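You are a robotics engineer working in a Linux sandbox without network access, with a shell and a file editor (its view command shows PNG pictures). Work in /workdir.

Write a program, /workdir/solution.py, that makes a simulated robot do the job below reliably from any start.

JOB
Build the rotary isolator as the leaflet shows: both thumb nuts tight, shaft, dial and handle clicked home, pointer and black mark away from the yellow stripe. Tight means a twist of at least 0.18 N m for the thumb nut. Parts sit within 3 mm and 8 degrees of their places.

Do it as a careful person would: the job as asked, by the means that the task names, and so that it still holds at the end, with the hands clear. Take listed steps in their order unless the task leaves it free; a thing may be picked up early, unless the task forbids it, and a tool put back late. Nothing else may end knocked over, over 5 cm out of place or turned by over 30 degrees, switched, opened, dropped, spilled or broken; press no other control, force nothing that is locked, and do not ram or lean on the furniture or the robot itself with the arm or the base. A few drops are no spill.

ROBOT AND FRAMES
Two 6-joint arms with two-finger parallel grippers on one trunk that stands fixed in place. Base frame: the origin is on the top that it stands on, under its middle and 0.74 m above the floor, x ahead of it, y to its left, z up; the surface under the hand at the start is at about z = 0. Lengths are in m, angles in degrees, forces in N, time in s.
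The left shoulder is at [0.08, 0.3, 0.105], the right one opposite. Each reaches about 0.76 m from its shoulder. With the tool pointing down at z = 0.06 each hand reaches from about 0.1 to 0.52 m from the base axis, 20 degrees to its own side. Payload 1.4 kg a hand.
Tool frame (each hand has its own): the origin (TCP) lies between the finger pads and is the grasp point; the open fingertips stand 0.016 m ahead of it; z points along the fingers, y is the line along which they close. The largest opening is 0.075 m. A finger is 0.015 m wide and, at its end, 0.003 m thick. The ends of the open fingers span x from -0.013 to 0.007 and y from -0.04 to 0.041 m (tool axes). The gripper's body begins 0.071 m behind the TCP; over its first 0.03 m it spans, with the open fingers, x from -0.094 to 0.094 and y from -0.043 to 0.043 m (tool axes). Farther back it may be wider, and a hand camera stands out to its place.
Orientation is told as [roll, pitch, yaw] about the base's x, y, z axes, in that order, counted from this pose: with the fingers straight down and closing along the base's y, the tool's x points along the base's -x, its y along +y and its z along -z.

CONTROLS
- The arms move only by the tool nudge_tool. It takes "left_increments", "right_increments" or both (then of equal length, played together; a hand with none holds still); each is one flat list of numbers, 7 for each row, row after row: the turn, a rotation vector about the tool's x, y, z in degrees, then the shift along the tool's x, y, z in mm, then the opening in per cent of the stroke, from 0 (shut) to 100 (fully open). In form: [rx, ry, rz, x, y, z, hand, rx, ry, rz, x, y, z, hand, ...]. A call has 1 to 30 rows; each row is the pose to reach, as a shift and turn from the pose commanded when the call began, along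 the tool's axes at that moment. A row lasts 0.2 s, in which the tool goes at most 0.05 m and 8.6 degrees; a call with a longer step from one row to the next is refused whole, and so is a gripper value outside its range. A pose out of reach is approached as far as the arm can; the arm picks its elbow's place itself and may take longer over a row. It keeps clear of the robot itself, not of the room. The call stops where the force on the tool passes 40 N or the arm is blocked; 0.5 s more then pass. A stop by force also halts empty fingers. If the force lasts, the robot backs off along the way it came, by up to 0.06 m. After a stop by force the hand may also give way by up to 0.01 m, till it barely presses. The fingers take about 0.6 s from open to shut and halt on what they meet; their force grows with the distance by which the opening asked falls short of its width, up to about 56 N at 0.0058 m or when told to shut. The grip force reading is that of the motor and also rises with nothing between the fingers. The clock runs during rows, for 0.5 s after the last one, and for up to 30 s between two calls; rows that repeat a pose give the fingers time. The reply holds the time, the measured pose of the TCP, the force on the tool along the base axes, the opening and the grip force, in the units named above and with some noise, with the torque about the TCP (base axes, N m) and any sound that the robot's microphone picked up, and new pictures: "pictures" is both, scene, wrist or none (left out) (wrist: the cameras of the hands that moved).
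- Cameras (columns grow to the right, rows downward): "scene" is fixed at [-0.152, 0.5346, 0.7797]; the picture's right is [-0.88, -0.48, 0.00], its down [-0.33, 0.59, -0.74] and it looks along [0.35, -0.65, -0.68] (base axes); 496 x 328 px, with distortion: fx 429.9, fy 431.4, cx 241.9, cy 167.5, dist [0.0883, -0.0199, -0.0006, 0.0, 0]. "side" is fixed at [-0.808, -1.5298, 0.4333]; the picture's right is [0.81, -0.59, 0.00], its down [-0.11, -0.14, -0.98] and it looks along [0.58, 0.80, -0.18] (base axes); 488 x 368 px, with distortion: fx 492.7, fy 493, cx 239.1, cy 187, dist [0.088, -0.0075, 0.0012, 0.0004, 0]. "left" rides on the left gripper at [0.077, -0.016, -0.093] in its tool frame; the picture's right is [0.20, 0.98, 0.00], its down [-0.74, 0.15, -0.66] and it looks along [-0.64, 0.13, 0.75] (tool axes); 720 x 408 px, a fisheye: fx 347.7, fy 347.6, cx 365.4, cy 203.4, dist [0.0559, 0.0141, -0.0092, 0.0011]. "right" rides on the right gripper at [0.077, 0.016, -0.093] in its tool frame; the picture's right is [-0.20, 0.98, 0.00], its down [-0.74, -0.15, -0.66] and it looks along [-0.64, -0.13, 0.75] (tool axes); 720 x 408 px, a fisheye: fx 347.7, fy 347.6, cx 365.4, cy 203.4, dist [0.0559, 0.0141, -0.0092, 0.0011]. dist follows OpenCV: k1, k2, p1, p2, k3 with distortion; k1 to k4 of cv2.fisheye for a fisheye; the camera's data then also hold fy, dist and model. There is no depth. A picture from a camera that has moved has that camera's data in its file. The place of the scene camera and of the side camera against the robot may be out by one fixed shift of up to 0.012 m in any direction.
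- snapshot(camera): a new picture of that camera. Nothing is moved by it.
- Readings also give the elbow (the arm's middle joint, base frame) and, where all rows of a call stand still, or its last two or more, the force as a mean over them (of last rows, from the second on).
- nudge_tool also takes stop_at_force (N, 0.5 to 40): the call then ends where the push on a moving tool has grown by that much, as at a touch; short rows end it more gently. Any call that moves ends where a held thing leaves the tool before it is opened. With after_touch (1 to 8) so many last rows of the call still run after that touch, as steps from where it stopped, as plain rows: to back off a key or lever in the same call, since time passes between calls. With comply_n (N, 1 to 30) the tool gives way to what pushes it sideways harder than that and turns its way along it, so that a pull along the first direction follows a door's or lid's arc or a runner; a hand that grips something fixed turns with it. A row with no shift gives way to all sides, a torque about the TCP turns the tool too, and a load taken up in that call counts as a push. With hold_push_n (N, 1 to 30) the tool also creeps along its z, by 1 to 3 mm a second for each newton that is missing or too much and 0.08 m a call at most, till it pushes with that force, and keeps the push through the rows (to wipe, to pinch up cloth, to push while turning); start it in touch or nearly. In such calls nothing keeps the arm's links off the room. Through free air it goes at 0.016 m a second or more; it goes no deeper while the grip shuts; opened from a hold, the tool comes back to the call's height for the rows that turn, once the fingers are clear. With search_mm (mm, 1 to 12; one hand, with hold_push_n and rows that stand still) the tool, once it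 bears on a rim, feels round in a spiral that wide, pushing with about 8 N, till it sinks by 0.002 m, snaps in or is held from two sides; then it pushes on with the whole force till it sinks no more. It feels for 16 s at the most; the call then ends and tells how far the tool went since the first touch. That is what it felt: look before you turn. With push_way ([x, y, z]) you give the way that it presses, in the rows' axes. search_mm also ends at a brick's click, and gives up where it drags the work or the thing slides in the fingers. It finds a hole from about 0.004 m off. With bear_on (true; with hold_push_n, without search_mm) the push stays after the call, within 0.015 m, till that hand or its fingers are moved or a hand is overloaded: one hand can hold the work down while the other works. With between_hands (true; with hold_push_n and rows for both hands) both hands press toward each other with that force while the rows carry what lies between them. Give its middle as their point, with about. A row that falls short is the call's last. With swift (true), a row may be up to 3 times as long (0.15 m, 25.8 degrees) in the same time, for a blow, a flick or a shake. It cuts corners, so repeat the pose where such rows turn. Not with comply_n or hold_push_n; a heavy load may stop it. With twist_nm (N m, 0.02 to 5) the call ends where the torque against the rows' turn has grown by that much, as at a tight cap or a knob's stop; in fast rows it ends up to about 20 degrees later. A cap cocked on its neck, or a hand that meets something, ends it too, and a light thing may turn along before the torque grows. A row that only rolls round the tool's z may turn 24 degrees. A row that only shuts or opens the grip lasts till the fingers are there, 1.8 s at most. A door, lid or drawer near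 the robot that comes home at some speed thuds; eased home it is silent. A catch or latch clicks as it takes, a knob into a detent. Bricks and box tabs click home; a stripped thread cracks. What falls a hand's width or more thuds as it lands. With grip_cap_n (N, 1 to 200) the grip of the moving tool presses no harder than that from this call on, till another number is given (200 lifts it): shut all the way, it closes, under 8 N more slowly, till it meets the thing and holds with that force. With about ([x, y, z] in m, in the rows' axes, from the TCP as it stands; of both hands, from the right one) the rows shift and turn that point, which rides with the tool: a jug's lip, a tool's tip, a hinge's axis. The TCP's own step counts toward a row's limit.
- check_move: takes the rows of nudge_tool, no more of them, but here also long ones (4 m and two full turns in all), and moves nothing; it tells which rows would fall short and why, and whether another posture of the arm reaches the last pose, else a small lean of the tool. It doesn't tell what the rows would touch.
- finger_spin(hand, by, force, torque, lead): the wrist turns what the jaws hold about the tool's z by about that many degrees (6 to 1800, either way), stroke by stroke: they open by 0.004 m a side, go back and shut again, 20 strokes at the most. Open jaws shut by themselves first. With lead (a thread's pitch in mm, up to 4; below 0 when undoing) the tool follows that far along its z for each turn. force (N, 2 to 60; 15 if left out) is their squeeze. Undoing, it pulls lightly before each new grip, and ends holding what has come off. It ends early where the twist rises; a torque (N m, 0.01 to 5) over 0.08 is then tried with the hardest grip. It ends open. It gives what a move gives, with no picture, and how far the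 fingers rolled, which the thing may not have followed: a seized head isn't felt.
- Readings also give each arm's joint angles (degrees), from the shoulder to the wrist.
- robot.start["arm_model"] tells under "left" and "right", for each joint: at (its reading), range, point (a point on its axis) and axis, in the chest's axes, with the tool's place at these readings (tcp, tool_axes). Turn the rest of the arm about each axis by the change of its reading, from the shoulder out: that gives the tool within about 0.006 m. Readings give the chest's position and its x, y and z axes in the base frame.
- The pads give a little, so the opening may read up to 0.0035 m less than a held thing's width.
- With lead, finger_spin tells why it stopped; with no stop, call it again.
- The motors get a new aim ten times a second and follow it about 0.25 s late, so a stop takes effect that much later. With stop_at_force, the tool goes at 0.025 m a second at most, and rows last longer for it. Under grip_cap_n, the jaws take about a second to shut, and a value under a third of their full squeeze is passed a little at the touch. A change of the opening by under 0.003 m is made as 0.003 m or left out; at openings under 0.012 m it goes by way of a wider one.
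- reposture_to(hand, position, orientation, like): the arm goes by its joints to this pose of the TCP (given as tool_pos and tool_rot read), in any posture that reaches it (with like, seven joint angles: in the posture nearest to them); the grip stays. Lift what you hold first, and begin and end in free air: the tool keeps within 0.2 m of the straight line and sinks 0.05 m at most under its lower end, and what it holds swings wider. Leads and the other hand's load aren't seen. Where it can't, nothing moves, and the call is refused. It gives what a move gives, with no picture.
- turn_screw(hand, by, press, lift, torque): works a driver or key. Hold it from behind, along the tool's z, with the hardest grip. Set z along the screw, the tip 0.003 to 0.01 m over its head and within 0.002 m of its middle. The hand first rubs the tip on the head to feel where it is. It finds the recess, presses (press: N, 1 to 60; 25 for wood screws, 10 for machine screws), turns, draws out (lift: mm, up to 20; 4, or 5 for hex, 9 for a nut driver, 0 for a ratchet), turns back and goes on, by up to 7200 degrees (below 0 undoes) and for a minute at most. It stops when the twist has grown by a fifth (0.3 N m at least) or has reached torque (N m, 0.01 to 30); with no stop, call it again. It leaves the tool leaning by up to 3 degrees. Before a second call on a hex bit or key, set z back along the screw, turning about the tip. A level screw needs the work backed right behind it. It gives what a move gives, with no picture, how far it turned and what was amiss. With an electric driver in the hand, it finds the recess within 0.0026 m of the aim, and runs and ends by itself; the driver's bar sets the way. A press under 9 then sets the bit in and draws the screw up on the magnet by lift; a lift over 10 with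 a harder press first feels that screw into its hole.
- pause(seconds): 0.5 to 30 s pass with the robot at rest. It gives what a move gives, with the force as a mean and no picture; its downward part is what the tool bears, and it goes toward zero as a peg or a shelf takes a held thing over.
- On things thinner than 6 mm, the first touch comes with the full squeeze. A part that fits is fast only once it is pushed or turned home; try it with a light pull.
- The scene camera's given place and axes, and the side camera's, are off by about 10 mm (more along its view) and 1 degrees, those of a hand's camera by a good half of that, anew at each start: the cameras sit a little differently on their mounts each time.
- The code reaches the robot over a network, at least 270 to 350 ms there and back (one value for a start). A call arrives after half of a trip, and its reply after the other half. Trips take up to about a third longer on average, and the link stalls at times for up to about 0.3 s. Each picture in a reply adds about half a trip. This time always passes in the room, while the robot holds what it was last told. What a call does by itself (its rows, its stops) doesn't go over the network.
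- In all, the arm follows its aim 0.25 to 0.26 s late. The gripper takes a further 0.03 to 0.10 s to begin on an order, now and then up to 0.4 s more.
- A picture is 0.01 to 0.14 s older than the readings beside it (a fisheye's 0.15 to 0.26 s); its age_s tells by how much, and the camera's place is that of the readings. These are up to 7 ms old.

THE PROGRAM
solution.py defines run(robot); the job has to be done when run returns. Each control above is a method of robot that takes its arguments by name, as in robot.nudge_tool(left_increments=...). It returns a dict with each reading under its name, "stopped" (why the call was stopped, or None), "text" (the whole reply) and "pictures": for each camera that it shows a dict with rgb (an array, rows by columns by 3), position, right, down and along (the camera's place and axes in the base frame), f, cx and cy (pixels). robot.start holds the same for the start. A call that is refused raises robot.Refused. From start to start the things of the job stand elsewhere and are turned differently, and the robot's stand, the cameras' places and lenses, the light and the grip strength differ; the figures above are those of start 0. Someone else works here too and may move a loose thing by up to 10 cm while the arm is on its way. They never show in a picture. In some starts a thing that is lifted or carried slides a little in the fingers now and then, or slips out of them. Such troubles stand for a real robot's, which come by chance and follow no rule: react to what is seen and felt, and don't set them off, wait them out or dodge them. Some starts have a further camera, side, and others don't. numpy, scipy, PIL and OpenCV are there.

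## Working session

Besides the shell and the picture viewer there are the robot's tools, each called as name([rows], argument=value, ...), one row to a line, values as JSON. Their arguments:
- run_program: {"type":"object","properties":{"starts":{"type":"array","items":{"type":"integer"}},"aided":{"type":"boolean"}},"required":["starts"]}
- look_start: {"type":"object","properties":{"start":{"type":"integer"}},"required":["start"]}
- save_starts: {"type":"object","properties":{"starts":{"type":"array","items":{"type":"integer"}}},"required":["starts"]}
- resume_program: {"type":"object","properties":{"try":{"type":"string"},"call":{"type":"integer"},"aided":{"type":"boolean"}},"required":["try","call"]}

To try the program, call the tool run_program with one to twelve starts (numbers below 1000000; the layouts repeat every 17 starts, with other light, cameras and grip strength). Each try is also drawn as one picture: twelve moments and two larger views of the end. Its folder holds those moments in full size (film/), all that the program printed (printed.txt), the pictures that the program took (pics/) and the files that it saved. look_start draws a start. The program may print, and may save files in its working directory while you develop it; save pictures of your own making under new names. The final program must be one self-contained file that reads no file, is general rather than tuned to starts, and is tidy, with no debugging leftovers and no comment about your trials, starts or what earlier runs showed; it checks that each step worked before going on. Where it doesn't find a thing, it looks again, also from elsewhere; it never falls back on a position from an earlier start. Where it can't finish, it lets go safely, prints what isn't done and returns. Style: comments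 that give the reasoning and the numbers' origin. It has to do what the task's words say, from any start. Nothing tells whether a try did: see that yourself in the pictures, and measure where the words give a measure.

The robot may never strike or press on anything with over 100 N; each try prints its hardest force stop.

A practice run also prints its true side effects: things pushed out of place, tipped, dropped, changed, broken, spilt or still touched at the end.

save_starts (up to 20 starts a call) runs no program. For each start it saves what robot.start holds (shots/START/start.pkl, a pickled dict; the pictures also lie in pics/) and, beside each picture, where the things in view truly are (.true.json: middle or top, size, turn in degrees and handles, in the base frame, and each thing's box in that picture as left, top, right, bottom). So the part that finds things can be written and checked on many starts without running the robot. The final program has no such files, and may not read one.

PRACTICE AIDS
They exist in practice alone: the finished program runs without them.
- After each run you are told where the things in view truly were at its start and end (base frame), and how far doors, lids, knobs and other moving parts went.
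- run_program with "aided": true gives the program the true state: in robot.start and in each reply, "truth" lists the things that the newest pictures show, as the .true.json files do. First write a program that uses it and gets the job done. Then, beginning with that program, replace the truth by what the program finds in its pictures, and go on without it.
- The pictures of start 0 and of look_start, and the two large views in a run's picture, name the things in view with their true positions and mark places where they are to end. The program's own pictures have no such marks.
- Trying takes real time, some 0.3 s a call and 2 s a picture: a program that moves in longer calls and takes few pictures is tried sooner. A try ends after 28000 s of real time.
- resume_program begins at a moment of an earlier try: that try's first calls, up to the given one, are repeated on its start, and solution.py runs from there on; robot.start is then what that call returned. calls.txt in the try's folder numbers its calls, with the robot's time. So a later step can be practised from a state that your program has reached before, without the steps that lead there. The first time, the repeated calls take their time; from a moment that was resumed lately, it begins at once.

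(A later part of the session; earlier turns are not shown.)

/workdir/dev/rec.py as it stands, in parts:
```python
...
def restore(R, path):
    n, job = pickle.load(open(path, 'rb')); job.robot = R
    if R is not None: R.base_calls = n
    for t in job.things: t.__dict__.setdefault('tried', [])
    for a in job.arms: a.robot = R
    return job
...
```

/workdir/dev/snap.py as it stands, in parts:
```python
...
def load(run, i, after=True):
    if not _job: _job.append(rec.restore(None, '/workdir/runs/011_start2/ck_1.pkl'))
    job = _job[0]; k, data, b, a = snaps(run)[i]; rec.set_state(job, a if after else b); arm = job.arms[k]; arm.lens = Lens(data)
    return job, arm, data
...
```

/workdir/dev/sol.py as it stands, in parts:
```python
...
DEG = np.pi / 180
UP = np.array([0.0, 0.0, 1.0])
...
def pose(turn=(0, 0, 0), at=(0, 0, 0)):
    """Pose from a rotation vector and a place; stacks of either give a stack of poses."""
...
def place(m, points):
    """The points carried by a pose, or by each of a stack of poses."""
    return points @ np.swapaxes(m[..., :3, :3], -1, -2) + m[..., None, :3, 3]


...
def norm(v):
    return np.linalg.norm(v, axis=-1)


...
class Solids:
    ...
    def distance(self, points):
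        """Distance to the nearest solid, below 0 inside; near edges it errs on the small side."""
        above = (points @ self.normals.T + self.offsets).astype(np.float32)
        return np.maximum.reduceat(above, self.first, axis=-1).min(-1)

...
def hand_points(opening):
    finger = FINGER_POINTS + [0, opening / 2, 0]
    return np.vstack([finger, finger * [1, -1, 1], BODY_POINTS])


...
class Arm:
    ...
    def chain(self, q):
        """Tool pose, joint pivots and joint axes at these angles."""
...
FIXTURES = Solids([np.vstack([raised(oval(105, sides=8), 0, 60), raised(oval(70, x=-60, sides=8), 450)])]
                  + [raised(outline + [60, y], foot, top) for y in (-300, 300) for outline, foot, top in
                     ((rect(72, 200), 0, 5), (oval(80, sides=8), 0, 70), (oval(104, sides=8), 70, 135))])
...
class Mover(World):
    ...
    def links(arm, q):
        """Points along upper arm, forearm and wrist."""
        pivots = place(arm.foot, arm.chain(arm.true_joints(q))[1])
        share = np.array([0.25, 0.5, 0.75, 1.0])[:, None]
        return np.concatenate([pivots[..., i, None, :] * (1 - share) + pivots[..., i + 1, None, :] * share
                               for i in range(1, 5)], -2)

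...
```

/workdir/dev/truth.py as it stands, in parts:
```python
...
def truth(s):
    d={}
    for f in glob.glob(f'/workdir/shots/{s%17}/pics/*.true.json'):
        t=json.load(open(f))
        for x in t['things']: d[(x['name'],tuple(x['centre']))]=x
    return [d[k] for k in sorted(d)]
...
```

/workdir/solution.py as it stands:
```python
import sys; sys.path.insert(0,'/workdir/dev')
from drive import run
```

```bash
cd /workdir; cat dev/src/d_picture.py; cat dev/drive.py dev/fake.py dev/exps.py dev/lg.sh dev/snap.py dev/cfg.json dev/ed.py
```

```text
# --------------------------------------------------------------------------- pictures

class Lens:
    """OpenCV's fisheye model of a hand camera."""

    def __init__(self, data):
        self.focal, self.centre = np.array([data["f"], data["fy"]]), np.array([data["cx"], data["cy"]])
        self.k, self.size = np.array(data["dist"]), np.array(data["rgb"].shape[1::-1])

    def stretch(self, angle):
        a2, k = angle * angle, self.k
        return 1 + a2 * (k[0] + a2 * (k[1] + a2 * (k[2] + a2 * k[3])))

    def project(self, points):
        radius = np.hypot(points[..., 0], points[..., 1]) + 1e-9
        angle = np.minimum(np.arctan2(radius, points[..., 2]), 1.5)
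        return points[..., :2] * (angle * self.stretch(angle) / radius)[..., None] * self.focal + self.centre

    def rays(self, pixels):
        flat = (np.asarray(pixels, float) - self.centre) / self.focal
        angle = radius = norm(flat) + 1e-9
        for _ in range(6):
            angle = radius / self.stretch(angle)
        return np.concatenate([flat * (np.sin(angle) / radius)[..., None], np.cos(angle)[..., None]], -1)

    def shows(self, pixels, border=3):
        return ((pixels > border) & (pixels < self.size - 1 - border)).all(-1)


# A colour is the logarithms of red/green, blue/green and brightness, less those of the table
# nearby, which takes out light and colour cast.  Listed are middle and spread of each paint.
COLOURS = {
    "white": ((0.20, 0.15, 0.15), (0.14, 0.14, 0.35)), "grey": ((0.17, 0.18, -0.15), (0.14, 0.14, 0.35)),
    "black": ((0.17, 0.16, -1.00), (0.16, 0.16, 0.45)), "ink": ((0.30, 0.10, -0.70), (0.25, 0.25, 0.80)),
    "brown": ((0.60, -0.10, -0.60), (0.22, 0.22, 0.50)), "red": ((1.15, 0.15, -0.55), (0.50, 0.20, 0.55)),
    "orange": ((0.75, -0.75, -0.30), (0.28, 0.45, 0.55)), "copper": ((0.75, -0.60, -0.40), (0.35, 0.45, 0.70)),
    "blue": ((-0.10, 0.40, -0.25), (0.18, 0.18, 0.45)), "yellow": ((0.35, -0.80, -0.20), (0.20, 0.40, 0.50)),
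    "rivet": ((0.25, 0.10, 0.10), (0.20, 0.20, 0.60)), "brass": ((0.40, -0.50, -0.50), (0.30, 0.40, 0.80)),
}
PAD = 70                                        # pixels round the maps, for shifted look-ups
EDGE_WAYS = 8


def sample(image, pixels, how=cv2.INTER_LINEAR):
    pixels = pixels.astype(np.float32)
    return cv2.remap(image, pixels[..., 0], pixels[..., 1], how, borderMode=cv2.BORDER_REPLICATE)


class Picture:
    """A hand camera's picture with maps of its colours and of its edges by direction."""

    def __init__(self, data):
        self.lens, self.rgb = Lens(data), data["rgb"].astype(np.float32)
        smooth = cv2.GaussianBlur(self.rgb, (0, 0), 0.8)
        logs = np.log(smooth + 12)
        tint, light = logs[..., ::2] - logs[..., 1:2], logs.mean(2)
        # Under any cast the table has some 20 % more green than it has red and blue.
        green = (tint.sum(2) < -0.2) & (np.abs(tint[..., 0] - tint[..., 1]) < 0.45) & (light > 4.3)
        tint -= np.median(tint[green], axis=0) if green.sum() > 500 else -0.2
        self.table = (norm(tint) < 0.11) & (light > 3.9)
        weight = cv2.resize(self.table.astype(np.float32), None, fx=0.125, fy=0.125, interpolation=cv2.INTER_AREA)
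        lit = cv2.resize(light * self.table, weight.shape[::-1], interpolation=cv2.INTER_AREA)
        usual = lit.sum() / (weight.sum() + 1e-6)
        nearby = (cv2.GaussianBlur(lit, (0, 0), 4) + 0.02 * usual) / (cv2.GaussianBlur(weight, (0, 0), 4) + 0.02)
        self.colours = np.dstack([tint, light - cv2.resize(nearby, light.shape[::-1])])
        gx, gy = cv2.Sobel(smooth, -1, 1, 0) / 8, cv2.Sobel(smooth, -1, 0, 1) / 8
        xx, xy, yy = (gx * gx).sum(2), (gx * gy).sum(2), (gy * gy).sum(2)
        self.layers = {}
        ways = np.arange(EDGE_WAYS) * np.pi / EDGE_WAYS
        across = [np.sqrt(np.maximum(c * c * xx + 2 * c * s * xy + s * s * yy, 0))
                  for c, s in zip(np.cos(ways).tolist(), np.sin(ways).tolist())]
        for k in range(EDGE_WAYS):
            sharp = cv2.dilate(np.maximum(across[k] - across[k - EDGE_WAYS // 2], 0), np.ones((2, 2)))
            self.layers[k] = np.pad(sharp / (sharp + 5), PAD, constant_values=0.2)

    def likeness(self, colour):
        """How well each pixel matches a paint, 0 to 1."""
        if colour not in self.layers:
            middle, spread = np.float32(COLOURS[colour])
            off = (((self.colours - middle) / spread) ** 2).sum(2)
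            self.layers[colour] = np.pad(~self.table / (1 + (off / 3) ** 2), PAD, constant_values=0.3)
        return self.layers[colour][PAD:-PAD, PAD:-PAD]

    def look_up(self, keys, pixels, shifts):
        """Mean of the named maps at the pixels, for each shift of them all."""
        width = self.rgb.shape[1] + 2 * PAD
        cells, moves = (pixels.round().astype(int) + PAD) @ [1, width], shifts @ [1, width]
        total = np.zeros(len(shifts))
        for key in np.unique(keys).tolist():
            if key not in self.layers:
                self.likeness(key)
            total += self.layers[key].ravel()[cells[keys == key, None] + moves].sum(0)
        return total / max(len(keys), 1)

    def edges_near(self, pixels, normals, reach):
        """Offset along each normal to the likeliest edge within reach, and its contrast."""
        steps = np.arange(-reach - 1.5, reach + 1.51, 0.5)
        line = pixels[:, None] + steps[:, None] * normals[:, None]
        beside = normals[:, None, ::-1] * [-1, 1]
        profile = sum(sample(self.rgb, line + a * beside, cv2.INTER_CUBIC) for a in (-1.5, -0.5, 0.5, 1.5)) / 4
        slope = norm(profile[:, 3:] + profile[:, 2:-1] - profile[:, 1:-2] - profile[:, :-3]) / 2
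        steps = (steps[3:] + steps[:-3]) / 2
        peak = (slope[:, 1:-1] >= slope[:, 2:]) & (slope[:, 1:-1] > slope[:, :-2])
        merit = peak * np.sqrt(slope[:, 1:-1]) * np.exp(-0.5 * (steps[1:-1] / (0.6 * reach)) ** 2)
        best, row = merit.argmax(1) + 1, np.arange(len(pixels))
        a, b, c = slope[row, best - 1], slope[row, best], slope[row, best + 1]
        found = merit.max(1) > 0
        return found * (steps[best] + 0.25 * (a - c) / np.minimum(a - 2 * b + c, -1e-6)), found * b


class Sight:
    """What a picture should show of a shape that stands at `view` in the camera's frame.
    `hidden` tells which points of that frame other things cover."""

    def __init__(self, picture, shape, view, hidden, most=500):
        self.picture, self.shape, self.view, self.hidden = picture, shape, view, hidden
        eye = invert(view)[:3, 3]
        edges, skin = shape.edges_seen_from(eye), shape.skin_seen_from(eye)
        skin = skin[shape.skin_colours[skin] != "steel"]        # steel mirrors what is round it
        edges = edges[::len(edges) // most + 1]
        skin = skin[shape.marked[skin] | (np.arange(len(skin)) % (2 * len(skin) // most + 1) == 0)]
        points = place(view, np.vstack([shape.points[edges], shape.skin[skin]]))
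        clear = picture.lens.shows(picture.lens.project(points))
        clear[clear] = ~hidden(points[clear])
        self.edges, self.skin = edges[clear[:len(edges)]], skin[clear[len(edges):]]
        self.share, self.shows_marks = len(self.edges) / max(len(edges), 1), shape.marked[self.skin].sum() > 3

    def outline(self, view):
        """Edge points in the camera's frame, their pixels and the edges' normals there."""
        points = place(view, self.shape.points[self.edges])
        pixels = self.picture.lens.project(points)
        way = self.picture.lens.project(points + 0.1 * self.shape.ways[self.edges] @ view[:3, :3].T) - pixels
        return points, pixels, way[:, ::-1] * [1, -1] / (norm(way)[:, None] + 1e-9)

    def merits(self, view, shifts):
        """Agreement of edges, of the body's colour and of the marks, for each shift in pixels."""
        picture, shape, limit = self.picture, self.shape, self.picture.lens.size - 1
        _, pixels, normals = self.outline(view)
        ways = (np.arctan2(normals[:, 1], normals[:, 0]) * EDGE_WAYS / np.pi).round().astype(int) % EDGE_WAYS
        edges = picture.look_up(ways, pixels.clip(0, limit), shifts)
        pixels = picture.lens.project(place(view, shape.skin[self.skin])).clip(0, limit)
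        colours, marked = shape.skin_colours[self.skin], shape.marked[self.skin]
        body = picture.look_up(colours[~marked], pixels[~marked], shifts) if (~marked).sum() > 3 else edges + 0.1
        marks = picture.look_up(colours[marked], pixels[marked], shifts) if self.shows_marks else 0.8 * body
        return edges, body, marks

    def slide(self, view, reach):
        """The best of the views shifted across the picture by up to `reach` pixels, with its merit."""
        best, reach = np.zeros(2, int), min(int(reach), PAD - 5)
        for span, step in ((reach, 3), (2, 1)) if reach > 6 else ((reach, 1),):
            line = np.arange(-(span // step), span // step + 1) * step
            shifts = best + np.stack(np.meshgrid(line, line), -1).reshape(-1, 2)
            edges, body, marks = self.merits(view, shifts)
            merit = 0.5 * edges + 0.35 * body + 0.15 * marks
            best = shifts[merit.argmax()]
        middle = self.outline(view)[1].mean(0)
        a, b = self.picture.lens.rays([middle, middle + best])
        moved = pose(at=(b - a) * norm(place(view, self.shape.points[self.edges]).mean(0))) @ view
        return merit.max(), moved

    def rates(self, view, points, pixels, directions):
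        """Motion of the pixels along these directions for each part of a twist of the shape."""
        project = self.picture.lens.project
        pull = np.stack([((project(points + 0.01 * a) - pixels) * directions).sum(1) / 0.01 for a in view[:3, :3].T], 1)
        return np.c_[pull, np.cross(self.shape.points[self.edges], pull)]


class Fit:
    """A pose fitted to the edges of a picture, from `start`, drawn toward `expected` as the
    covariance says.  `offset` and `noise` are what the edges alone tell, against `expected`."""

    def __init__(self, sight, start, expected, covariance, reaches=(5, 4, 3, 2, 2)):
        view, stiffness = start, np.linalg.inv(covariance)
        self.merit = self.edge_merit = self.body_merit = self.mark_merit = 0.0
        for turn, reach in enumerate(reaches):
            if turn in (0, 3):
                sight = Sight(sight.picture, sight.shape, view, sight.hidden)
            if len(sight.edges) < 15:
                return
            points, pixels, normals = sight.outline(view)
            off, contrast = sight.picture.edges_near(pixels, normals, reach)
            rates, lone = sight.rates(view, points, pixels, normals), self.lone(pixels, normals)
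            trust, scale = lone * contrast ** 2 / (contrast ** 2 + 50), max(0.35, reach / 5)
            offset, step = untwist(invert(expected) @ view), np.zeros(6)
            for _ in range(4):
                weight = trust / (1 + ((off - rates @ step) / scale) ** 2) / (2 * scale) ** 2
                information, pull = (rates.T * weight) @ rates, (rates.T * weight) @ off
                step = np.linalg.solve(information + stiffness, pull - stiffness @ offset)
            view = view @ twist(step)
        loose = np.linalg.inv(information + np.diag(spreads(100, 60) ** -2))
        self.view, self.sight = view, sight
        self.offset = offset + step + loose @ (pull - information @ step)
        # Errors along one edge go together, and the shapes are true to about 0.1 mm.
        ray = view[:3, :3].T @ view[:3, 3]
        self.noise = 3 * loose + np.diag(spreads(0.08, 0.15) ** 2)
        self.noise[:3, :3] += np.outer(ray, ray) * 0.003 ** 2
        self.edge_merit = (trust * np.exp(-(off - rates @ step) ** 2)).sum() / max(lone.sum(), 1)
        _, self.body_merit, self.mark_merit = (m[0] for m in sight.merits(view, np.zeros((1, 2), int)))
        self.merit = 0.5 * self.edge_merit + 0.3 * self.body_merit + 0.2 * self.mark_merit

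    @staticmethod
    def lone(pixels, normals):
        """Edge points with no parallel edge so near that the two would blur into one."""
        a, b = cKDTree(pixels).query_pairs(4.0, output_type="ndarray").T
        apart = np.abs(((pixels[a] - pixels[b]) * normals[a]).sum(1))
        beside = np.abs(((pixels[a] - pixels[b]) * normals[b]).sum(1))
        close = (np.abs((normals[a] * normals[b]).sum(1)) > 0.95) & (np.minimum(apart, beside) > 0.7) & (apart < 2.3)
        out = np.ones(len(pixels), bool)
        out[a[close]] = out[b[close]] = False
        return out


class FingerOutline:
    """The edges of the open fingers that their own camera sees, as measured in pictures; they
    stand in for a Shape, to find where the camera sits on the hand."""

    LINES = (((5.1, 0, 16), (5.6, 3, 17.2)), ((5.6, 3, 17.2), (5.8, 7.8, -11)), ((5.8, 7.8, -11), (6, 21.8, -45)),
             ((5.1, 0, 16), (6.3, 3.15, -50)), ((5.1, 0, 16), (-6.7, 0.3, 16)),
             ((-6.7, 0.3, 16), (-28.7, 1, -9)), ((-28.7, 1, -9), (-52.3, 2.8, -35)))

    def __init__(self, opening):
        lines = [(np.array(line) + [0, opening / 2 - 0.3, 0]) * [1, s, 1] for line in self.LINES for s in (1, -1)]
        rows = [(p, (b - a) / norm(b - a)) for a, b in lines for p in along(a, b, 2.0)]
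        self.points, self.ways = map(np.array, zip(*rows))
        self.skin = np.array([(5.7, s * (opening / 2 + 3.5), z) for z in range(-30, 0, 3) for s in (1, -1)])
        self.skin_colours, self.marked = np.full(len(self.skin), "black"), np.zeros(len(self.skin), bool)

    def edges_seen_from(self, eye):
        return np.arange(len(self.points))

    def skin_seen_from(self, eye):
        return np.arange(len(self.skin))
"""development driver: optional resume from a checkpoint, optional last step"""
import json, traceback, rec
from sol import *
def run(robot):
    cfg = json.load(open('/workdir/dev/cfg.json')); R = rec.Rec(robot); rec.record_snaps()
    try:
        if cfg.get('ck'):
            job = rec.restore(R, '/workdir/runs/' + cfg['ck'])
            job.steps = leaflet_steps()
            for t in job.things: t.shape = SHAPES[t.kind]
        else:
            job = Builder(R); job.explore(); job.done = 0; rec.checkpoint(job, 'e')
        if cfg.get('exp'):
            import exps; getattr(exps, cfg['exp'])(job, R)
        else:
          for step in job.steps[job.done:cfg.get('until', 99)]:
            for attempt in range(3):
                try:
                    rec.say('STEP', job.done, step.kind)
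                    seat = job.fetch(step)
                    if not attempt: rec.checkpoint(job, f'{job.done}h')
                    job.fit(job.fitter, step, seat); break
                except Trouble as e:
                    print('TROUBLE', e); rec.say('TROUBLE', e)
            else: break
            job.done += 1; rec.checkpoint(job, f'{job.done}')
    except Exception: traceback.print_exc()
    for n, k, o in R.log[1:]:
        if 'pictures' in o: o['pictures'] = None
    R.save(); rec.save_snaps()
"""a kinematic stand-in for the robot with perfect sight, to test the planning from a checkpoint"""
import sys, time, pickle, traceback, rec, sol
from sol import *
class Fake:
    class Refused(Exception): pass
    def __init__(s, job): s.job = job; s.cmd = {}; s.calls = 0; s.pics = 0; s.rows = 0; s.log = []; s.base_calls = 0
    def check_move(s, **k): return {'text': 'every row is in reach'}
    def reply(s, a, T, q, width):
        p = a.side + '_'; j = np.zeros(7); j[JOINTS] = q / DEG
        return {p + 'tool_pos': T[:3, 3] / 1000, p + 'tool_rot': Rotation.from_matrix(T[:3, :3] @ FINGERS_DOWN).as_euler('xyz', degrees=True), p + 'joint angles': j,
                p + 'width': width / 1000, p + 'contact_force': [0, 0, 0], p + 'grip_force': 0, p + 'moment': [0, 0, 0], 'stopped': None, 'text': 'heard: snap', 'pictures': {a.side: None}}
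    def nudge_tool(s, **k):
        a = s.job.arms['left_increments' in k]; r = np.array(k[a.side + '_increments']).reshape(-1, 7); s.calls += 1; s.rows += len(r); s.pics += 'pictures' in k
        assert len(r) <= 30
        d = np.diff(np.vstack([np.zeros(7), r]), axis=0)
        assert norm(d[:, 3:6]).max() <= 50 and np.where(norm(d[:, :2]) + norm(d[:, 3:5]) < 1e-2, norm(d[:, :3]) / 24, norm(d[:, :3]) / 8.6).max() <= 1, d
        C = s.cmd.get(a.side, a.read); q = a.q
        for x in r: T = C @ pose(x[:3] * DEG, x[3:6]); q, m = a.descend_on(T, q, 6)
        s.cmd[a.side] = T; w = r[-1, 6] * 0.75
        if w == 0:
            if a.held: w = a.width
            else:
                tool = a.tool_at(q); t = min(s.job.found(), key=lambda t: t.shape.distance(place(invert(t.world) @ tool, np.array([[0, 0, 14.]])))[0])
                w = min(GRIPS.get(t.kind, GRIPS['cam']), key=lambda g: norm(untwist(invert(t.world @ g.tool) @ tool) * [1, 1, 1, 50, 50, 50])).width - 1.5
        return s.reply(a, T, q, w)
def take_in(self, arm, data): self.fits = {t: None for t in self.found()}
def fake(path):
    job = rec.restore(None, path); R = Fake(job); job.robot = R
    for a in job.arms: a.robot = R
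    for new, old in zip(leaflet_steps(), job.steps): old.__dict__.update({k: v for k, v in new.__dict__.items() if k != 'thing'})
    for t in job.things: t.shape = SHAPES[t.kind]
    World.take_in = take_in; World.search = World.glimpse = lambda *a, **k: None
    return job, R
if __name__ == '__main__':
  for path in sys.argv[1:]:
    job, R = fake('/workdir/runs/' + path); rec.OUT[0] = open('/tmp/fake.txt', 'w'); t0 = time.time(); out = []
    for step in job.steps[job.done:]:
        c = R.calls
        try: job.fit(job.fitter, step, job.fetch(step)); out.append(f'{step.kind[:5]}:{R.calls - c}')
        except Trouble as e: out.append(f'{step.kind} TROUBLE {e}'); break
    print(path, ' '.join(out), f'| {R.calls} calls {R.pics} pics {R.rows} rows {time.time() - t0:.0f} s')
import rec
from sol import *
def brief(r):
    return ' | '.join(l for l in r['text'].split('\n') if not l.startswith(('left_', 'right_', 'chest', 'clock', 'right joints', 'left joints')))
def deck1(job, R):
    arm, step = job.fitter, job.steps[job.done]; seat = job.fetch(step); thing = arm.held
    foot = place(thing.pose, thing.shape.corners[thing.shape.corners[:, 2] == 0])
    goal = lambda h, x=0, y=0: job.base.world @ shift(x, y, h) @ seat @ invert(thing.pose)
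    offset = lambda: untwist(invert(job.base.world @ seat) @ thing.world) * [1, 1, 1, 57.3, 57.3, 57.3]
    e = 104 - 14
    for y in (-45, 45):
        job.slide(arm, goal(e + 10, 0, y), step=12, look=True); rec.say('at', offset())
    job.slide(arm, goal(e + 6), step=8, still=1); job.settle(arm, goal(e + 3), foot, 0.5, tries=4)
    job.look(arm); rec.say('at', offset()); job.settle(arm, goal(e + 2), foot, 0.4, tries=4)
    rec.checkpoint(job, 'x')
    job.slide(arm, goal(e - 4), step=1.3, still=1, pressing=True); rec.say('entry', offset(), arm.force)
    job.step(arm, arm.chain(arm.q)[0][:0].reshape(0,6) if False else arm.q[None], look=True); rec.say('at', offset())
def tools(job):
    arm, step = job.fitter, job.steps[job.done]; seat = job.fetch(step); thing = arm.held
    foot = place(thing.pose, thing.shape.corners[thing.shape.corners[:, 2] == 0])
    goal = lambda h, x=0, y=0, yaw=0: job.base.world @ shift(x, y, h) @ seat @ shift(yaw=yaw * DEG) @ invert(thing.pose)
    offset = lambda: untwist(invert(job.base.world @ seat) @ thing.world) * [1, 1, 1, 57.3, 57.3, 57.3]
    return arm, step, seat, thing, foot, goal, offset
def deck2(job, R):
    arm, step, seat, thing, foot, goal, offset = tools(job); e = 90
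    job.slide(arm, goal(e + 2, 2.0, 1.8), step=1.3, still=1); rec.say('at', offset())
    job.slide(arm, goal(e - 3, 2.0, 1.8), step=1.3, still=1, pressing=True); rec.say('entry', offset(), arm.force)
    job.look(arm); rec.say('at', offset(), untwist(thing.pose) * [1, 1, 1, 57.3, 57.3, 57.3])
    arm.play(arm.q[None], still=2, hold_push_n=3, search_mm=4, push_way=(-arm.tool[2, :3]).round(3).tolist()); rec.say('search', offset(), arm.force, arm.reply['clock'], brief(arm.reply))
    job.check_load(arm, job.look(arm)); rec.say('at', offset())
    rec.checkpoint(job, 'y')
#!/bin/bash
# the dev log without the lines about things lying about
grep -vE "^  [a-z ]+ [rl] m=|^PIC|^check|^settle|${2:-^zzz}" /workdir/runs/$1/dev.txt | uniq | cut -c1-150 | tail -${3:-90}
"""snap.py RUN i,j,.. [crop x0,y0,x1,y1 (upright)] [scale] [n = no overlay]: pictures with the filter's outlines"""
import sys, pickle, glob, rec, mont, sol
from sol import *
_c = {}
def snaps(run):
    if run not in _c: _c.clear(); _c[run] = pickle.load(open(f'/workdir/runs/{run}/snaps.pkl', 'rb'))
    return _c[run]
_job = []
def load(run, i, after=True):
    if not _job: _job.append(rec.restore(None, '/workdir/runs/011_start2/ck_1.pkl'))
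    job = _job[0]; k, data, b, a = snaps(run)[i]; rec.set_state(job, a if after else b); arm = job.arms[k]; arm.lens = Lens(data)
    return job, arm, data
def overlay(job, arm, data, crop, s, draw=True):
    x0, y0, x1, y1 = crop; im = cv2.resize(data['rgb'][::-1, ::-1][y0:y1, x0:x1], None, fx=s, fy=s, interpolation=cv2.INTER_CUBIC)
    class P: lens = arm.lens
    for t in job.found() if draw else []:
        view = job.expect(arm, t)[0]
        if view[2, 3] < 0: continue
        sight = Sight(P, t.shape, view, job.cover(arm, t), most=5000)
        if len(sight.edges):
            for u, v in ((arm.lens.size - 1 - sight.outline(view)[1] - [x0, y0] + .5) * s - .5):
                cv2.circle(im, (int(u * 8), int(v * 8)), 7, (255, 0, 255) if t.parent is arm else (0, 255, 255) if t.parent else (255, 255, 0), -1, cv2.LINE_AA, 3)
    return im
if __name__ == '__main__':
    a = sys.argv; crop = tuple(map(int, a[3].split(','))) if len(a) > 3 else (0, 0, 720, 408); s = float(a[4]) if len(a) > 4 else 1
    ims = [overlay(*load(a[1], int(i)), crop, s, len(a) < 6) for i in a[2].split(',')]
    mont.grid(ims, max(1, min(len(ims), 1500 // ims[0].shape[1]))); print(len(snaps(a[1])))
{"ck":"010_start2/ck_e.pkl","until":4}
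def sub(f,pairs):
    s=open('/workdir/dev/src/'+f).read()
    for a,b in pairs:
        assert s.count(a)==1,(f,a,s.count(a))
        s=s.replace(a,b)
    open('/workdir/dev/src/'+f,'w').write(s)
def cut(f,a,b,new):
    s=open('/workdir/dev/src/'+f).read(); i=s.index(a); j=s.index(b,i) if b else len(s)
    open('/workdir/dev/src/'+f,'w').write(s[:i]+new+s[j:])
```

```bash
cd /workdir; cat dev/rec.py dev/t14.py dev/truth.py dev/build.sh; ls shots | head -30; ls start0/pics; ls runs/019_start2 | head -30
```

```text
import pickle, time, numpy as np, sol
class Rec:
    """records every call"""
    def __init__(s, r): s.r = r; s.start = r.start; s.Refused = r.Refused; s.base_calls = 0; s.log = [('start', {}, r.start)]
    def __getattr__(s, n):
        def f(**kw):
            o = getattr(s.r, n)(**kw); s.log.append((n, kw, o)); return o
        return f
    def save(s): pickle.dump(s.log, open('log.pkl', 'wb'))
OUT = [None]
def say(*a):
    if OUT[0] is None: OUT[0] = open('dev.txt', 'w')
    print(*a, file=OUT[0], flush=True)
def brief(t): return ' | '.join(l for l in t.split('\n') if not l.startswith(('left_', 'right_', 'chest', 'clock', 'right joints', 'left joints')))
def log(self, what, side, fit, *a, **k):
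    f = lambda v: brief(v) if isinstance(v, str) else np.round(v, 2) if not isinstance(v, (bool, tuple)) else v
    if fit is None: say(what, side or '', *[f(v) for v in a]); return
    say(f'  {what:14s} {side[0]} m={fit.merit:.2f} e={fit.edge_merit:.2f} b={fit.body_merit:.2f} k={fit.mark_merit:.2f}',
        (f'n={len(fit.sight.edges)} r={np.linalg.norm(fit.view[:3,3]):.0f}' if fit.merit else ''), *[f(v) for v in a], *[f(v) for v in k.values()])
sol.World.log = log
import os, sys, traceback
np.set_printoptions(linewidth=200, suppress=True, precision=2)
def checkpoint(job, name):
    R = job.robot; job.robot = None
    for a in job.arms: a.robot = None
    fits, job.fits = job.fits, {}
    n = getattr(R, 'base_calls', 0) + len(R.log) - 1
    pickle.dump((n, job), open(f'ck_{name}.pkl', 'wb')); say('CHECKPOINT', name, n); print('ck', name, n, end='; ')
    job.robot, job.fits = R, fits
    for a in job.arms: a.robot = R
def restore(R, path):
    n, job = pickle.load(open(path, 'rb')); job.robot = R
    if R is not None: R.base_calls = n
    for t in job.things: t.__dict__.setdefault('tried', [])
    for a in job.arms: a.robot = R
    return job
# ---- state snapshots at each picture
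SNAPS = []
ARM_KEYS = 'q errors rest mount opening width q_looked finger_fits'.split()
def state(job):
    ref = lambda p: None if p is None else ('arm', job.arms.index(p)) if p in job.arms else ('thing', job.things.index(p))
    return dict(things=[(t.pose, ref(t.parent), t.seen, t.misses) for t in job.things], cov=job.belief.covariance.copy(), leaflet=job.leaflet,
                arms=[({k: getattr(a, k) for k in ARM_KEYS}, ref(a.held)) for a in job.arms])
def set_state(job, s):
    deref = lambda r: None if r is None else (job.arms if r[0] == 'arm' else job.things)[r[1]]
    for t, (p, r, seen, misses) in zip(job.things, s['things']): t.pose, t.parent, t.seen, t.misses, t.shape = p, deref(r), seen, misses, sol.SHAPES[t.kind]
    for a, (d, h) in zip(job.arms, s['arms']): a.__dict__.update(d); a.held = deref(h)
    job.belief.covariance, job.leaflet = s['cov'].copy(), s['leaflet']
def record_snaps():
    take_in = sol.World.take_in
    def f(self, arm, data):
        before = state(self); say(f'PIC {len(SNAPS)}'); out = take_in(self, arm, data)
        SNAPS.append((self.arms.index(arm), data, before, state(self))); return out
    sol.World.take_in = f
def save_snaps(): pickle.dump(SNAPS, open('snaps.pkl', 'wb'))
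"""why a grip is refused: t14.py CK kind index"""
import sys,fake,rec
from sol import *
job,R=fake.fake('/workdir/runs/'+sys.argv[1]); rec.OUT[0]=open('/tmp/x','w')
t=[t for t in job.things if t.kind==sys.argv[2]][int(sys.argv[3])]; print(t.world[:3,3],yaw_of(t.world)/DEG)
for arm in job.arms:
  for g in GRIPS[t.kind]:
    o=[]
    for h in (0,job.rise_for(t,g)):
        T=shift(z=h)@t.world@g.tool; q,ok=arm.solve(T[None])
        if not ok[0]: break
        tool,pivots,_=arm.chain(q); front=arm.shoulder+(pivots[:,1]-pivots[:,0])*[2.2,2.2,0]+112*UP
        hand=place(T,hand_points(job.open_for(g))[::3]); links=job.links(arm,q)[0]
        o.append('palm %.0f fix %.0f own %.0f fence %.0f room %.0f things %.0f'%((norm(place(tool,np.array([[-37.0,0,-66]]))[:,0]-front)-90)[0],FIXTURES.distance(hand).min()-3,norm(hand[:,None]-links[None,:4]).min()-40,-(hand[:,:2]@job.fences[:,:2].T+job.fences[:,2]).max()-10,job.room_gap(arm,q,job.open_for(g),parked=True)[0],job.things_gap(T[None],job.open_for(g),[t])[0]))
    if len(o)==2: print(arm.side,g.key,(q[0]/DEG).round(),o[0],'| up',o[1].split('room')[1])
import json,glob,numpy as np
def truth(s):
    d={}
    for f in glob.glob(f'/workdir/shots/{s%17}/pics/*.true.json'):
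        t=json.load(open(f))
        for x in t['things']: d[(x['name'],tuple(x['centre']))]=x
    return [d[k] for k in sorted(d)]
if __name__=='__main__':
  for s in range(17):
    T=truth(s)
    print(s,len(T),' '.join(f"{x['name'].split()[-1][:3]}({x['centre'][0]*1000:.0f},{x['centre'][1]*1000:.0f})" for x in T if s<3 or 'deck' in x['name'] or 'end' in x['name'] or 'base' in x['name'] or 'shaft' in x['name']))
  print({x['name']:(x['size'],x['foot_top_z']) for x in truth(0)})
#!/bin/bash
cd /workdir/dev; cat src/*.py > sol.py
0
1
10
11
12
13
14
15
16
2
3
4
5
6
7
8
9
000_left.json
000_left.png
000_right.json
000_right.png
000_scene.json
000_scene.png
000_side.json
000_side.png
calls.txt
ck_0h.pkl
ck_1.pkl
ck_1h.pkl
ck_2.pkl
dev.txt
film
film.png
log.pkl
pics
printed.txt
snaps.pkl
solution.py
```

View /workdir/start0/pics/000_scene.png

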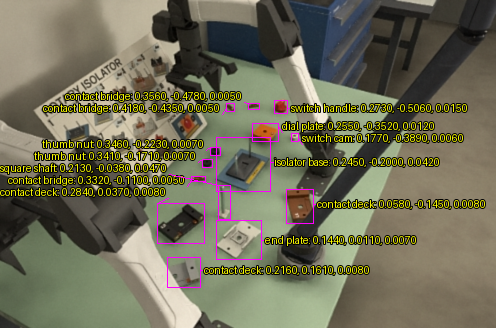

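```bash
cd /workdir/dev; cat > t17.py <<'E'
from truth import *
for s in range(17):
    T=truth(s); o=[]
    for x in T:
        c=np.array(x['centre'][:2])*1000
        r=np.hypot(*(c-[60,-300])); l=np.hypot(*(c-[60,300])); p=np.hypot(*c)
        if r<135 or r>470 or p<150 or l<135: o.append(f"{x['name'].split()[-1][:5]}({c[0]:.0f},{c[1]:.0f} r{r:.0f} l{l:.0f})")
    print(s,len(T),' '.join(o))
E
python3 t17.py; cat ../shots/2/pics/000_scene.true.json | head -c 1200
```

```text
0 16 deck(216,161 r487 l209) plate(144,11 r322 l301)
1 16 deck(-6,-199 r121 l503) deck(75,69 r369 l231) handl(445,-593 r484 l972) nut(534,-313 r474 l775) nut(584,-367 r528 l848)
2 16 deck(185,213 r528 l152) cam(106,-200 r110 l502) cam(145,-350 r99 l656)
3 16 bridg(138,-369 r104 l674) deck(447,103 r559 l434) plate(75,-128 r173 l428)
4 16 bridg(121,-393 r111 l696) deck(344,195 r571 l303) plate(157,-291 r97 l599) leafl(578,-180 r532 l706)
5 16 bridg(143,-6 r305 l317) bridg(170,-299 r110 l609) deck(374,76 r490 l386) deck(401,294 r685 l341) plate(270,194 r537 l235)
6 16 deck(288,223 r571 l241) plate(148,-207 r128 l515) leafl(567,-254 r509 l751)
7 16 deck(232,194 r523 l202) deck(388,139 r548 l365) deck(527,104 r617 l506) leafl(585,-227 r530 l744)
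8 16 deck(309,207 r565 l266) plate(120,-35 r272 l340) cam(142,-214 r119 l520)
9 16 plate(302,209 r564 l259) handl(151,-281 r93 l588)
10 16 deck(103,-97 r208 l399) plate(373,123 r526 l360) leafl(532,-154 r494 l655) handl(130,-375 r103 l679) nut(144,-229 r110 l536)
11 16 bridg(73,-171 r130 l471) deck(113,90 r394 l217) deck(261,245 r581 l208) plate(182,-353 r133 l664) plate(391,148 r557 l364) leafl(561,-160 r520 l680)
12 16 deck(2,137 r441 l173) deck(70,-95 r205 l395) cam(181,-323 r123 l635) handl(586,-434 r543 l903) nut(603,-295 r543 l806)
13 16 bridg(134,-344 r86 l648) deck(422,131 r563 l400) cam(181,-273 r124 l586)
14 16 deck(418,167 r588 l382)
15 16 bridg(127,-358 r89 l661) deck(377,386 r756 l328) deck(460,237 r670 l405) leafl(562,-101 r540 l642)
16 16 deck(218,173 r499 l203) leafl(580,-213 r527 l730) cam(171,-267 r116 l578)
{"time_s": 0.0, "things": [{"name": "contact deck", "centre": [0.221, 0.074, 0.008], "size": [0.094, 0.056, 0.016], "yaw": 133.0, "tilt": 0, "foot_top_z": [0.0, 0.016], "box": [184, 216, 216, 255]}, {"name": "contact bridge", "centre": [0.216, -0.414, 0.005], "size": [0.036, 0.009, 0.01], "yaw": 161.0, "tilt": 0, "foot_top_z": [0.0, 0.01], "box": [330, 136, 341, 145]}, {"name": "switch cam", "centre": [0.405, -0.19, 0.006], "size": [0.019, 0.026, 0.011], "yaw": -103.0, "tilt": 0, "foot_top_z": [0.0, 0.011], "box": [223, 143, 231, 151]}, {"name": "contact deck", "centre": [0.358, -0.005, 0.008], "size": [0.094, 0.056, 0.016], "yaw": -144.0, "tilt": 0, "foot_top_z": [0.0, 0.016], "box": [163, 176, 209, 199]}, {"name": "contact bridge", "centre": [0.296, -0.477, 0.005], "size": [0.036, 0.009, 0.01], "yaw": -156.0, "tilt": 0, "foot_top_z": [0.0, 0.01], "box": [318, 118, 331, 124]}, {"name": "switch cam", "centre": [0.106, -0.2, 0.006], "size": [0.019, 0.026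, 0.011], "yaw": -140.0, "tilt": 0, "foot_top_z": [0.0, 0.011], "box": [318, 191, 327, 203]}, {"name": "contact deck", "centre": [0.185, 0.213, 0.008], "size": [0.094, 0.056, 0.016], "yaw": 38.0, "tilt": 0, "foot_top_z": [0.0, 0.016]
```

```bash
cd /workdir; cat runs/020_start2/solution.py; cat dev/t16.py; ls runs/020_start2; head -c 1500 runs/020_start2/printed.txt
```

```text
import sys; sys.path.insert(0, '/workdir/dev')
import rec, pickle
from sol import *
def run(robot):
    a = Arm(robot, 'right'); out = []
    a.play(a.q[None], still=4, opening=38)
    for r in (70, 85, 100, 115):
      for b in (-30,):
        for lean in (-40, -30, -20, -10, 15, 30, 45):
          for h in range(-120, 121, 20):
            T = shift(60 + r * np.cos(b * DEG), -300 + r * np.sin(b * DEG), 18, yaw=(180 + b + h) * DEG) @ pose((np.pi, 0, 0)) @ pose((0, -lean * DEG, 0))
            qq, ok = a.solve(T)
            if not ok: out.append((r, lean, h, qq, 'ik')); continue
            far = qq.copy(); far[1:5] = a.home[1:5]; far[0] = np.clip(far[0], -80 * DEG, 50 * DEG)
            rows = a.rows(a.chain(np.vstack([np.linspace(a.q, far, 4)[1:], np.linspace(far, qq, 5)[1:]]))[0])
            try: text = robot.check_move(right_increments=rows.round(3).ravel().tolist())['text']
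            except robot.Refused as e: text = 'REFUSED ' + str(e)
            out.append((r, lean, h, qq, text))
    pickle.dump(out, open('sc.pkl', 'wb'))
import pickle,rec
from sol import *
out=pickle.load(open('../runs/020_start2/sc.pkl','rb'))
job=rec.restore(None,'/workdir/runs/019_start2/ck_2.pkl'); a=job.arms[0]
t=job.things[10]; T=t.world@[g for g in GRIPS['cam'] if g.key==(0,90,-30)][0].tool; q=a.solve(T)[0]; print('true',T[:3,3],'nominal',a.chain(q)[0][:3,3],a.errors[:6]/DEG)
a.errors=a.errors*0; a.rest=pose()
for lean in (-40,-30,-20,-10,15,30,45):
    print('%4d'%lean,'  '.join(''.join('.' if o[4]=='ik' else ('O' if job.room_gap(a,o[3][None],38,parked=True)[0]>0 else 'o') if 'every' in o[4] else '?' if 'another' in o[4] else ('X' if job.room_gap(a,o[3][None],38,parked=True)[0]>0 else 'x') for o in out if o[0]==r and o[1]==lean) for r in (70,85,100,115)))
calls.txt
film
film.png
pics
printed.txt
sc.pkl
solution.py
```

```bash
cd /workdir/dev; cat > t18.py <<'E'
import pickle,rec,collections
from sol import *
out=pickle.load(open('../runs/020_start2/sc.pkl','rb'))
job=rec.restore(None,'/workdir/runs/019_start2/ck_2.pkl'); a=job.arms[0]
print(a.low/DEG,a.high/DEG); print(a.pivots); print(a.axes); print(a.errors[:6]/DEG,a.errors[6:10],a.errors[10:13],a.errors[13:]/DEG)
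a.errors=a.errors*0; a.rest=pose()
c=collections.Counter(o[4][:230] for o in out); 
for k,v in c.most_common(6): print(v,k)
for o in out:
    if o[4]!='ik' and o[0] in (85,100) and o[1] in(-30,-10):
        q=o[3][None]; T=a.chain(q)[0]; tool,pivots,_=a.chain(q); front=a.shoulder+(pivots[:,1]-pivots[:,0])*[2.2,2.2,0]+112*UP
        hand=place(T[0],hand_points(38)[::3]); links=job.links(a,q)[0]
        print(o[:3],(o[3]/DEG).round(),'OK ' if 'every' in o[4] else 'no ','palm %.0f fix %.0f own %.0f'%((norm(place(tool,np.array([[-37.0,0,-66]]))[:,0]-front)-90)[0],FIXTURES.distance(hand).min()-3,norm(hand[:,None]-links[None,:4]).min()-40))
E
python3 t18.py; python3 t16.py
```

```text
[-146.5  -86.5    3.5  -86.5    3.5 -116.5] [171.5 116.5 173.5  86.5 176.5 116.5]
[[  60.  -300.1   64.3]
 [  80.  -300.   105.2]
 [ 190.9 -299.5  344.8]
 [ 441.8 -298.4  371.3]
 [ 481.8 -298.2  297.6]
 [ 442.6 -298.4  262. ]]
[[ 0.    0.    1.  ]
 [-0.    1.    0.  ]
 [-0.    1.    0.  ]
 [-0.    1.    0.  ]
 [-1.   -0.   -0.01]
 [ 0.01  0.   -1.  ]]
[ 1.9   0.76 -0.57 -2.54 -4.94  2.23] [0. 0. 0. 0.] [-7.72  0.51 -0.64] [-0.61 -1.7   0.44]
75 every row is in reach
68 ik
2 right hand would fall short: row 7 (row 7: the arm would meet the robot's body; short by 0.069 m and 6.0 degrees; no clear posture reaches the last pose from here)
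2 right hand would fall short: row 6, 7 (row 6: the arm would meet the robot's body; short by 0.011 m and 1.0 degrees; no clear posture reaches the last pose from here)
2 right hand would fall short: row 7 (row 7: the arm would meet the robot's body; short by 0.057 m and 2.0 degrees; no clear posture reaches the last pose from here)
2 right hand would fall short: row 7 (row 7: the arm would meet the robot's body; short by 0.062 m and 3.0 degrees; no clear posture reaches the last pose from here)
(85, -30, -120) [-107.  -20.  159.   64.   70.   39.] no  palm -19 fix -16 own 16
(85, -30, -100) [-92. -11. 153.  62.  72.  34.] no  palm -9 fix -9 own 16
(85, -30, -80) [-78.  -5. 148.  62.  75.  28.] no  palm 2 fix -2 own 3
(85, -30, -60) [-66.   0. 144.  64.  78.  21.] no  palm 13 fix -5 own -6
(85, -30, -40) [-54.   4. 140.  65.  82.  14.] OK  palm 22 fix -5 own -7
(85, -30, -20) [-42.   6. 138.  66.  86.   7.] OK  palm 28 fix -3 own -9
(85, -30, 0) [-30.   7. 137.  66.  90.   0.] no  palm 30 fix 4 own 5
(85, -30, 20) [-18.   6. 138.  66.  94.  -7.] no  palm 28 fix -4 own -12
(85, -30, 40) [ -6.   4. 140.  65.  98. -14.] no  palm 22 fix -5 own -20
(85, -30, 60) [  6.   0. 144.  64. 102. -21.] no  palm 13 fix -5 own -8
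(85, -30, 80) [ 18.  -5. 148.  62. 105. -28.] no  palm 2 fix 0 own 3
(85, -30, 100) [ 32. -11. 153.  62. 108. -34.] no  palm -9 fix -10 own 16
(85, -30, 120) [ 47. -20. 159.  64. 110. -39.] no  palm -19 fix -22 own 16
(85, -10, -120) [-82. -44. 159.  69.  81.  68.] no  palm -41 fix -17 own 21
(85, -10, -100) [-74. -35. 156.  65.  82.  55.] no  palm -30 fix -9 own 26
(85, -10, -80) [-66. -28. 153.  63.  83.  43.] no  palm -19 fix -9 own 30
(85, -10, -60) [-57. -23. 150.  61.  85.  32.] no  palm -9 fix -7 own 7
(85, -10, -40) [-48. -20. 148.  61.  86.  21.] OK  palm -1 fix -23 own -13
(85, -10, -20) [-39. -18. 147.  60.  88.  11.] no  palm 4 fix -23 own -16
(85, -10, 0) [-30. -17. 147.  60.  90.   0.] no  palm 6 fix -17 own -3
(85, -10, 20) [-21. -18. 147.  60.  92. -11.] no  palm 4 fix -23 own -27
(85, -10, 40) [-12. -20. 148.  61.  94. -21.] no  palm -1 fix -23 own -13
(85, -10, 60) [ -3. -23. 150.  61.  95. -32.] no  palm -9 fix -7 own 7
(85, -10, 80) [  6. -28. 153.  63.  97. -43.] no  palm -19 fix -7 own 30
(85, -10, 100) [ 15. -35. 156.  65.  98. -55.] no  palm -30 fix -12 own 26
(85, -10, 120) [ 22. -44. 159.  69.  99. -68.] no  palm -40 fix -17 own 21
(100, -30, -120) [-99. -20. 158.  62.  67.  46.] no  palm -13 fix -3 own 22
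(100, -30, -100) [-87. -10. 152.  61.  70.  39.] no  palm -1 fix 0 own 29
(100, -30, -80) [-75.  -3. 146.  62.  73.  32.] no  palm 13 fix 12 own 15
(100, -30, -60) [-63.   3. 141.  63.  77.  24.] OK  palm 25 fix 4 own 6
(100, -30, -40) [-52.   7. 137.  65.  81.  16.] OK  palm 35 fix 2 own -4
(100, -30, -20) [-41.   9. 135.  66.  85.   8.] OK  palm 41 fix 4 own -6
(100, -30, 0) [-30.  10. 134.  66.  90.   0.] OK  palm 43 fix 12 own 10
(100, -30, 20) [-19.   9. 135.  66.  94.  -8.] no  palm 41 fix 11 own -3
(100, -30, 40) [ -8.   7. 137.  65.  99. -16.] no  palm 35 fix 4 own -8
(100, -30, 60) [  3.   3. 141.  63. 103. -24.] no  palm 25 fix 2 own 2
(100, -30, 80) [ 15.  -3. 146.  61. 107. -32.] OK  palm 13 fix 12 own 15
(100, -30, 100) [ 27. -10. 152.  60. 110. -39.] OK  palm -1 fix 3 own 29
(100, -30, 120) [ 39. -20. 158.  62. 113. -46.] no  palm -13 fix -8 own 22
(100, -10, -120) [-74. -41. 158.  66.  80.  75.] no  palm -32 fix -7 own 34
(100, -10, -100) [-69. -32. 155.  62.  81.  61.] no  palm -20 fix 0 own 36
(100, -10, -80) [-62. -25. 151.  60.  83.  47.] no  palm -7 fix 4 own 41
(100, -10, -60) [-55. -20. 148.  59.  84.  35.] OK  palm 4 fix -1 own 17
(100, -10, -40) [-47. -16. 146.  59.  86.  23.] OK  palm 12 fix -21 own -4
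(100, -10, -20) [-38. -14. 144.  59.  88.  11.] no  palm 18 fix -23 own -7
(100, -10, 0) [-30. -13. 144.  59.  90.   0.] no  palm 20 fix -15 own -0
(100, -10, 20) [-22. -14. 144.  59.  92. -11.] no  palm 18 fix -23 own -23
(100, -10, 40) [-13. -16. 146.  59.  94. -23.] no  palm 13 fix -20 own -8
(100, -10, 60) [ -5. -20. 148.  59.  96. -35.] OK  palm 4 fix 1 own 17
(100, -10, 80) [  2. -25. 151.  60.  97. -47.] no  palm -7 fix 8 own 41
(100, -10, 100) [  9. -32. 155.  62.  99. -60.] no  palm -20 fix 3 own 36
(100, -10, 120) [ 14. -41. 158.  66. 100. -75.] no  palm -32 fix -10 own 33
true [ 147.81 -340.24   21.12] nominal [ 134.8  -342.09   22.22] [ 1.9   0.76 -0.57 -2.54 -4.94  2.23]
 -40 xxxxxxXxxxxxx  xxxxooOXxxxxx  xXXOooOOOOOOx  xXOOOOOOOOOOO
 -30 xxxxxxxxxxxxx  xxxxooXxxxXxx  xxXOooOxxXOox  xXOOOOOOOOOOo
 -20 xxxxxxxxxxxxx  xxxxoxxxxxxxx  xxXoooxxxOOxx  xxOOooXxxOOox
 -10 xxxxxxxxxxxxx  xxxxoxxxxxxxx  xxxooxxxxOxxx  xxOOooxxxOOox
  15 .xxxxxxxxxxx.  .xxxxxxxxxxx.  .xxxxxxxxxxx.  .ooooxxxxooo.
  30 ...xxxxxxx...  ..xxxxxxxxx..  ..xxxxxxxxx..  ..oxxxxxxxo..
  45 .............  .............  ....xx.xx....  ...xxx.xxx...
```

```bash
cd /workdir/dev; cat > t19.py <<'E'
import pickle,rec
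from sol import *
from scipy.optimize import minimize
out=[o for o in pickle.load(open('../runs/020_start2/sc.pkl','rb')) if o[4]!='ik']
job=rec.restore(None,'/workdir/runs/019_start2/ck_2.pkl'); a=job.arms[0]
q=np.array([o[3] for o in out]); y=np.array([1 if 'every' in o[4] else -1 for o in out])
tool,piv,ax=a.chain(q)
def seg(p,a,b):
    t=np.clip(((p-a)*(b-a)).sum(-1)/(norm(b-a)**2+1e-9),0,1); return norm(p-a-t[:,None]*(b-a))
def gaps(x):
    cam=place(tool,x[None,0:3])[:,0]; palm=place(tool,np.array([[x[3],0,x[4]]]))[:,0]
    front=a.shoulder+(piv[:,1]-piv[:,0])*[x[5],x[5],0]+x[6]*UP
    return np.array([seg(cam,piv[:,1],piv[:,2])-x[7], norm(palm-front)-x[8], norm(cam-front)-x[9]])
def loss(x): return np.log1p(np.exp(-y*gaps(x).min(0)/1.5)).sum()+(((x-x0)/20)**2).sum()
x0=np.array([77,16,-93,-37,-66,2.2,112,60,90,60.])
best=min((minimize(loss,x0+np.random.randn(10)*[5,5,5,5,5,.3,5,5,5,5],method='Powell') for _ in range(6)),key=lambda r:r.fun)
x=best.x; print(x,best.fun); g=gaps(x); bad=np.flatnonzero(np.sign(g.min(0))!=y); print(len(bad),len(y))
for i in bad: print(out[i][:3],y[i],g[:,i])
E
python3 t19.py
```

```text
[ 72.09  19.98 -84.37 -23.2  -75.66   3.64  51.75  56.89  60.54  72.9 ] 53.55612184602006
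16 296
(85, -40, -60) -1 [28.72  2.35 32.24]
(85, -10, -40) 1 [11.55 -3.62 24.92]
(100, -40, -80) -1 [48.7   4.   47.15]
(100, -40, 100) 1 [17.1  -6.06 39.81]
(100, -30, -80) -1 [52.08  1.37 51.08]
(100, -30, 60) -1 [ 1.16 11.24 16.84]
(100, -30, 100) 1 [26.55 -6.62 48.16]
(100, -20, 80) 1 [18.96 -0.59 35.79]
(115, -40, -100) -1 [67.08  3.89 62.73]
(115, -40, 120) 1 [39.17 -2.02 59.63]
(115, -30, -100) -1 [74.05  2.69 67.77]
(115, -30, 120) 1 [52.13 -2.35 67.43]
(115, -20, -100) -1 [80.38  1.91 69.76]
(115, -20, 0) -1 [ 2.09 34.07  0.15]
(115, -10, -100) -1 [86.22  0.96 67.6 ]
(115, 30, 80) 1 [63.07  2.56 -0.38]
```

```bash
cd /workdir/dev; cat > t19.py <<'E'
import pickle,rec
from sol import *
out=[o for o in pickle.load(open('../runs/020_start2/sc.pkl','rb')) if o[4]!='ik']
job=rec.restore(None,'/workdir/runs/019_start2/ck_2.pkl'); a=job.arms[0]
q=np.array([o[3] for o in out]); y=np.array([1 if 'every' in o[4] else -1 for o in out])
tool,piv,ax=a.chain(q)
def seg(p,a,b):
    t=np.clip(((p-a)*(b-a)).sum(-1)/(norm(b-a)**2+1e-9),0,1); return norm(p-a-t[...,None]*(b-a))
cam=place(tool,np.array([[77.,16,-93]]))[:,0]
front=a.shoulder+(piv[:,1]-piv[:,0])*[2.2,2.2,0]+112*UP
hp=hand_points(38); hp=hp[hp[:,0]<10]
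T=dict(cam=seg(cam,piv[:,1],piv[:,2]),palm=norm(place(tool,np.array([[-37.0,0,-66]]))[:,0]-front),fix=FIXTURES.distance(place(tool,hp)).min(1),
 own=seg(place(tool,hp),piv[:,1,None],piv[:,2,None]).min(1),camfix=FIXTURES.distance(cam), fing=FIXTURES.distance(place(tool,hp[hp[:,2]>-12])).min(1))
for k,v in T.items(): print(k,np.sort(v[y>0])[:8])
g=np.min([T['cam']-55,T['palm']-85,T['fix']+0],axis=0)
print(((g>0)&(y>0)).sum(),((g>0)&(y<0)).sum(),((g<0)&(y>0)).sum())
o=np.argsort(-g); print(''.join('O' if y[i]>0 else 'x' for i in o[:120]), g[o[:120:10]])
E
python3 t19.py
```

```text
cam [54.97 55.29 55.93 58.28 59.94 60.34 61.03 62.43]
palm [73.18 73.19 77.98 78.01 79.22 79.23 81.96 84.49]
fix [ 4.55  4.74  5.55  5.63  7.24 11.23 11.24 11.39]
own [41.2  42.32 42.34 43.06 43.54 43.64 49.68 50.39]
camfix [20.42 20.72 21.45 22.29 22.52 23.22 25.72 29.77]
fing [11.23 11.87 12.39 12.45 12.83 13.3  13.77 23.6 ]
65 24 10
OOOOOOOOOOOOOOOOOOOOOOOOOOOOOOOOOOOOOxOOOxOOOOOOxOOOOxOxOxOOOxxOOxOxOxOxOOxxxxxxxOxxOxxOxOxOOxxxxxxxxxxOxxxxxxxxxxxxxxxx [37.85 24.86 19.52 15.22 11.28  8.09  5.34  3.99  1.24 -0.44 -2.6  -3.86]
```

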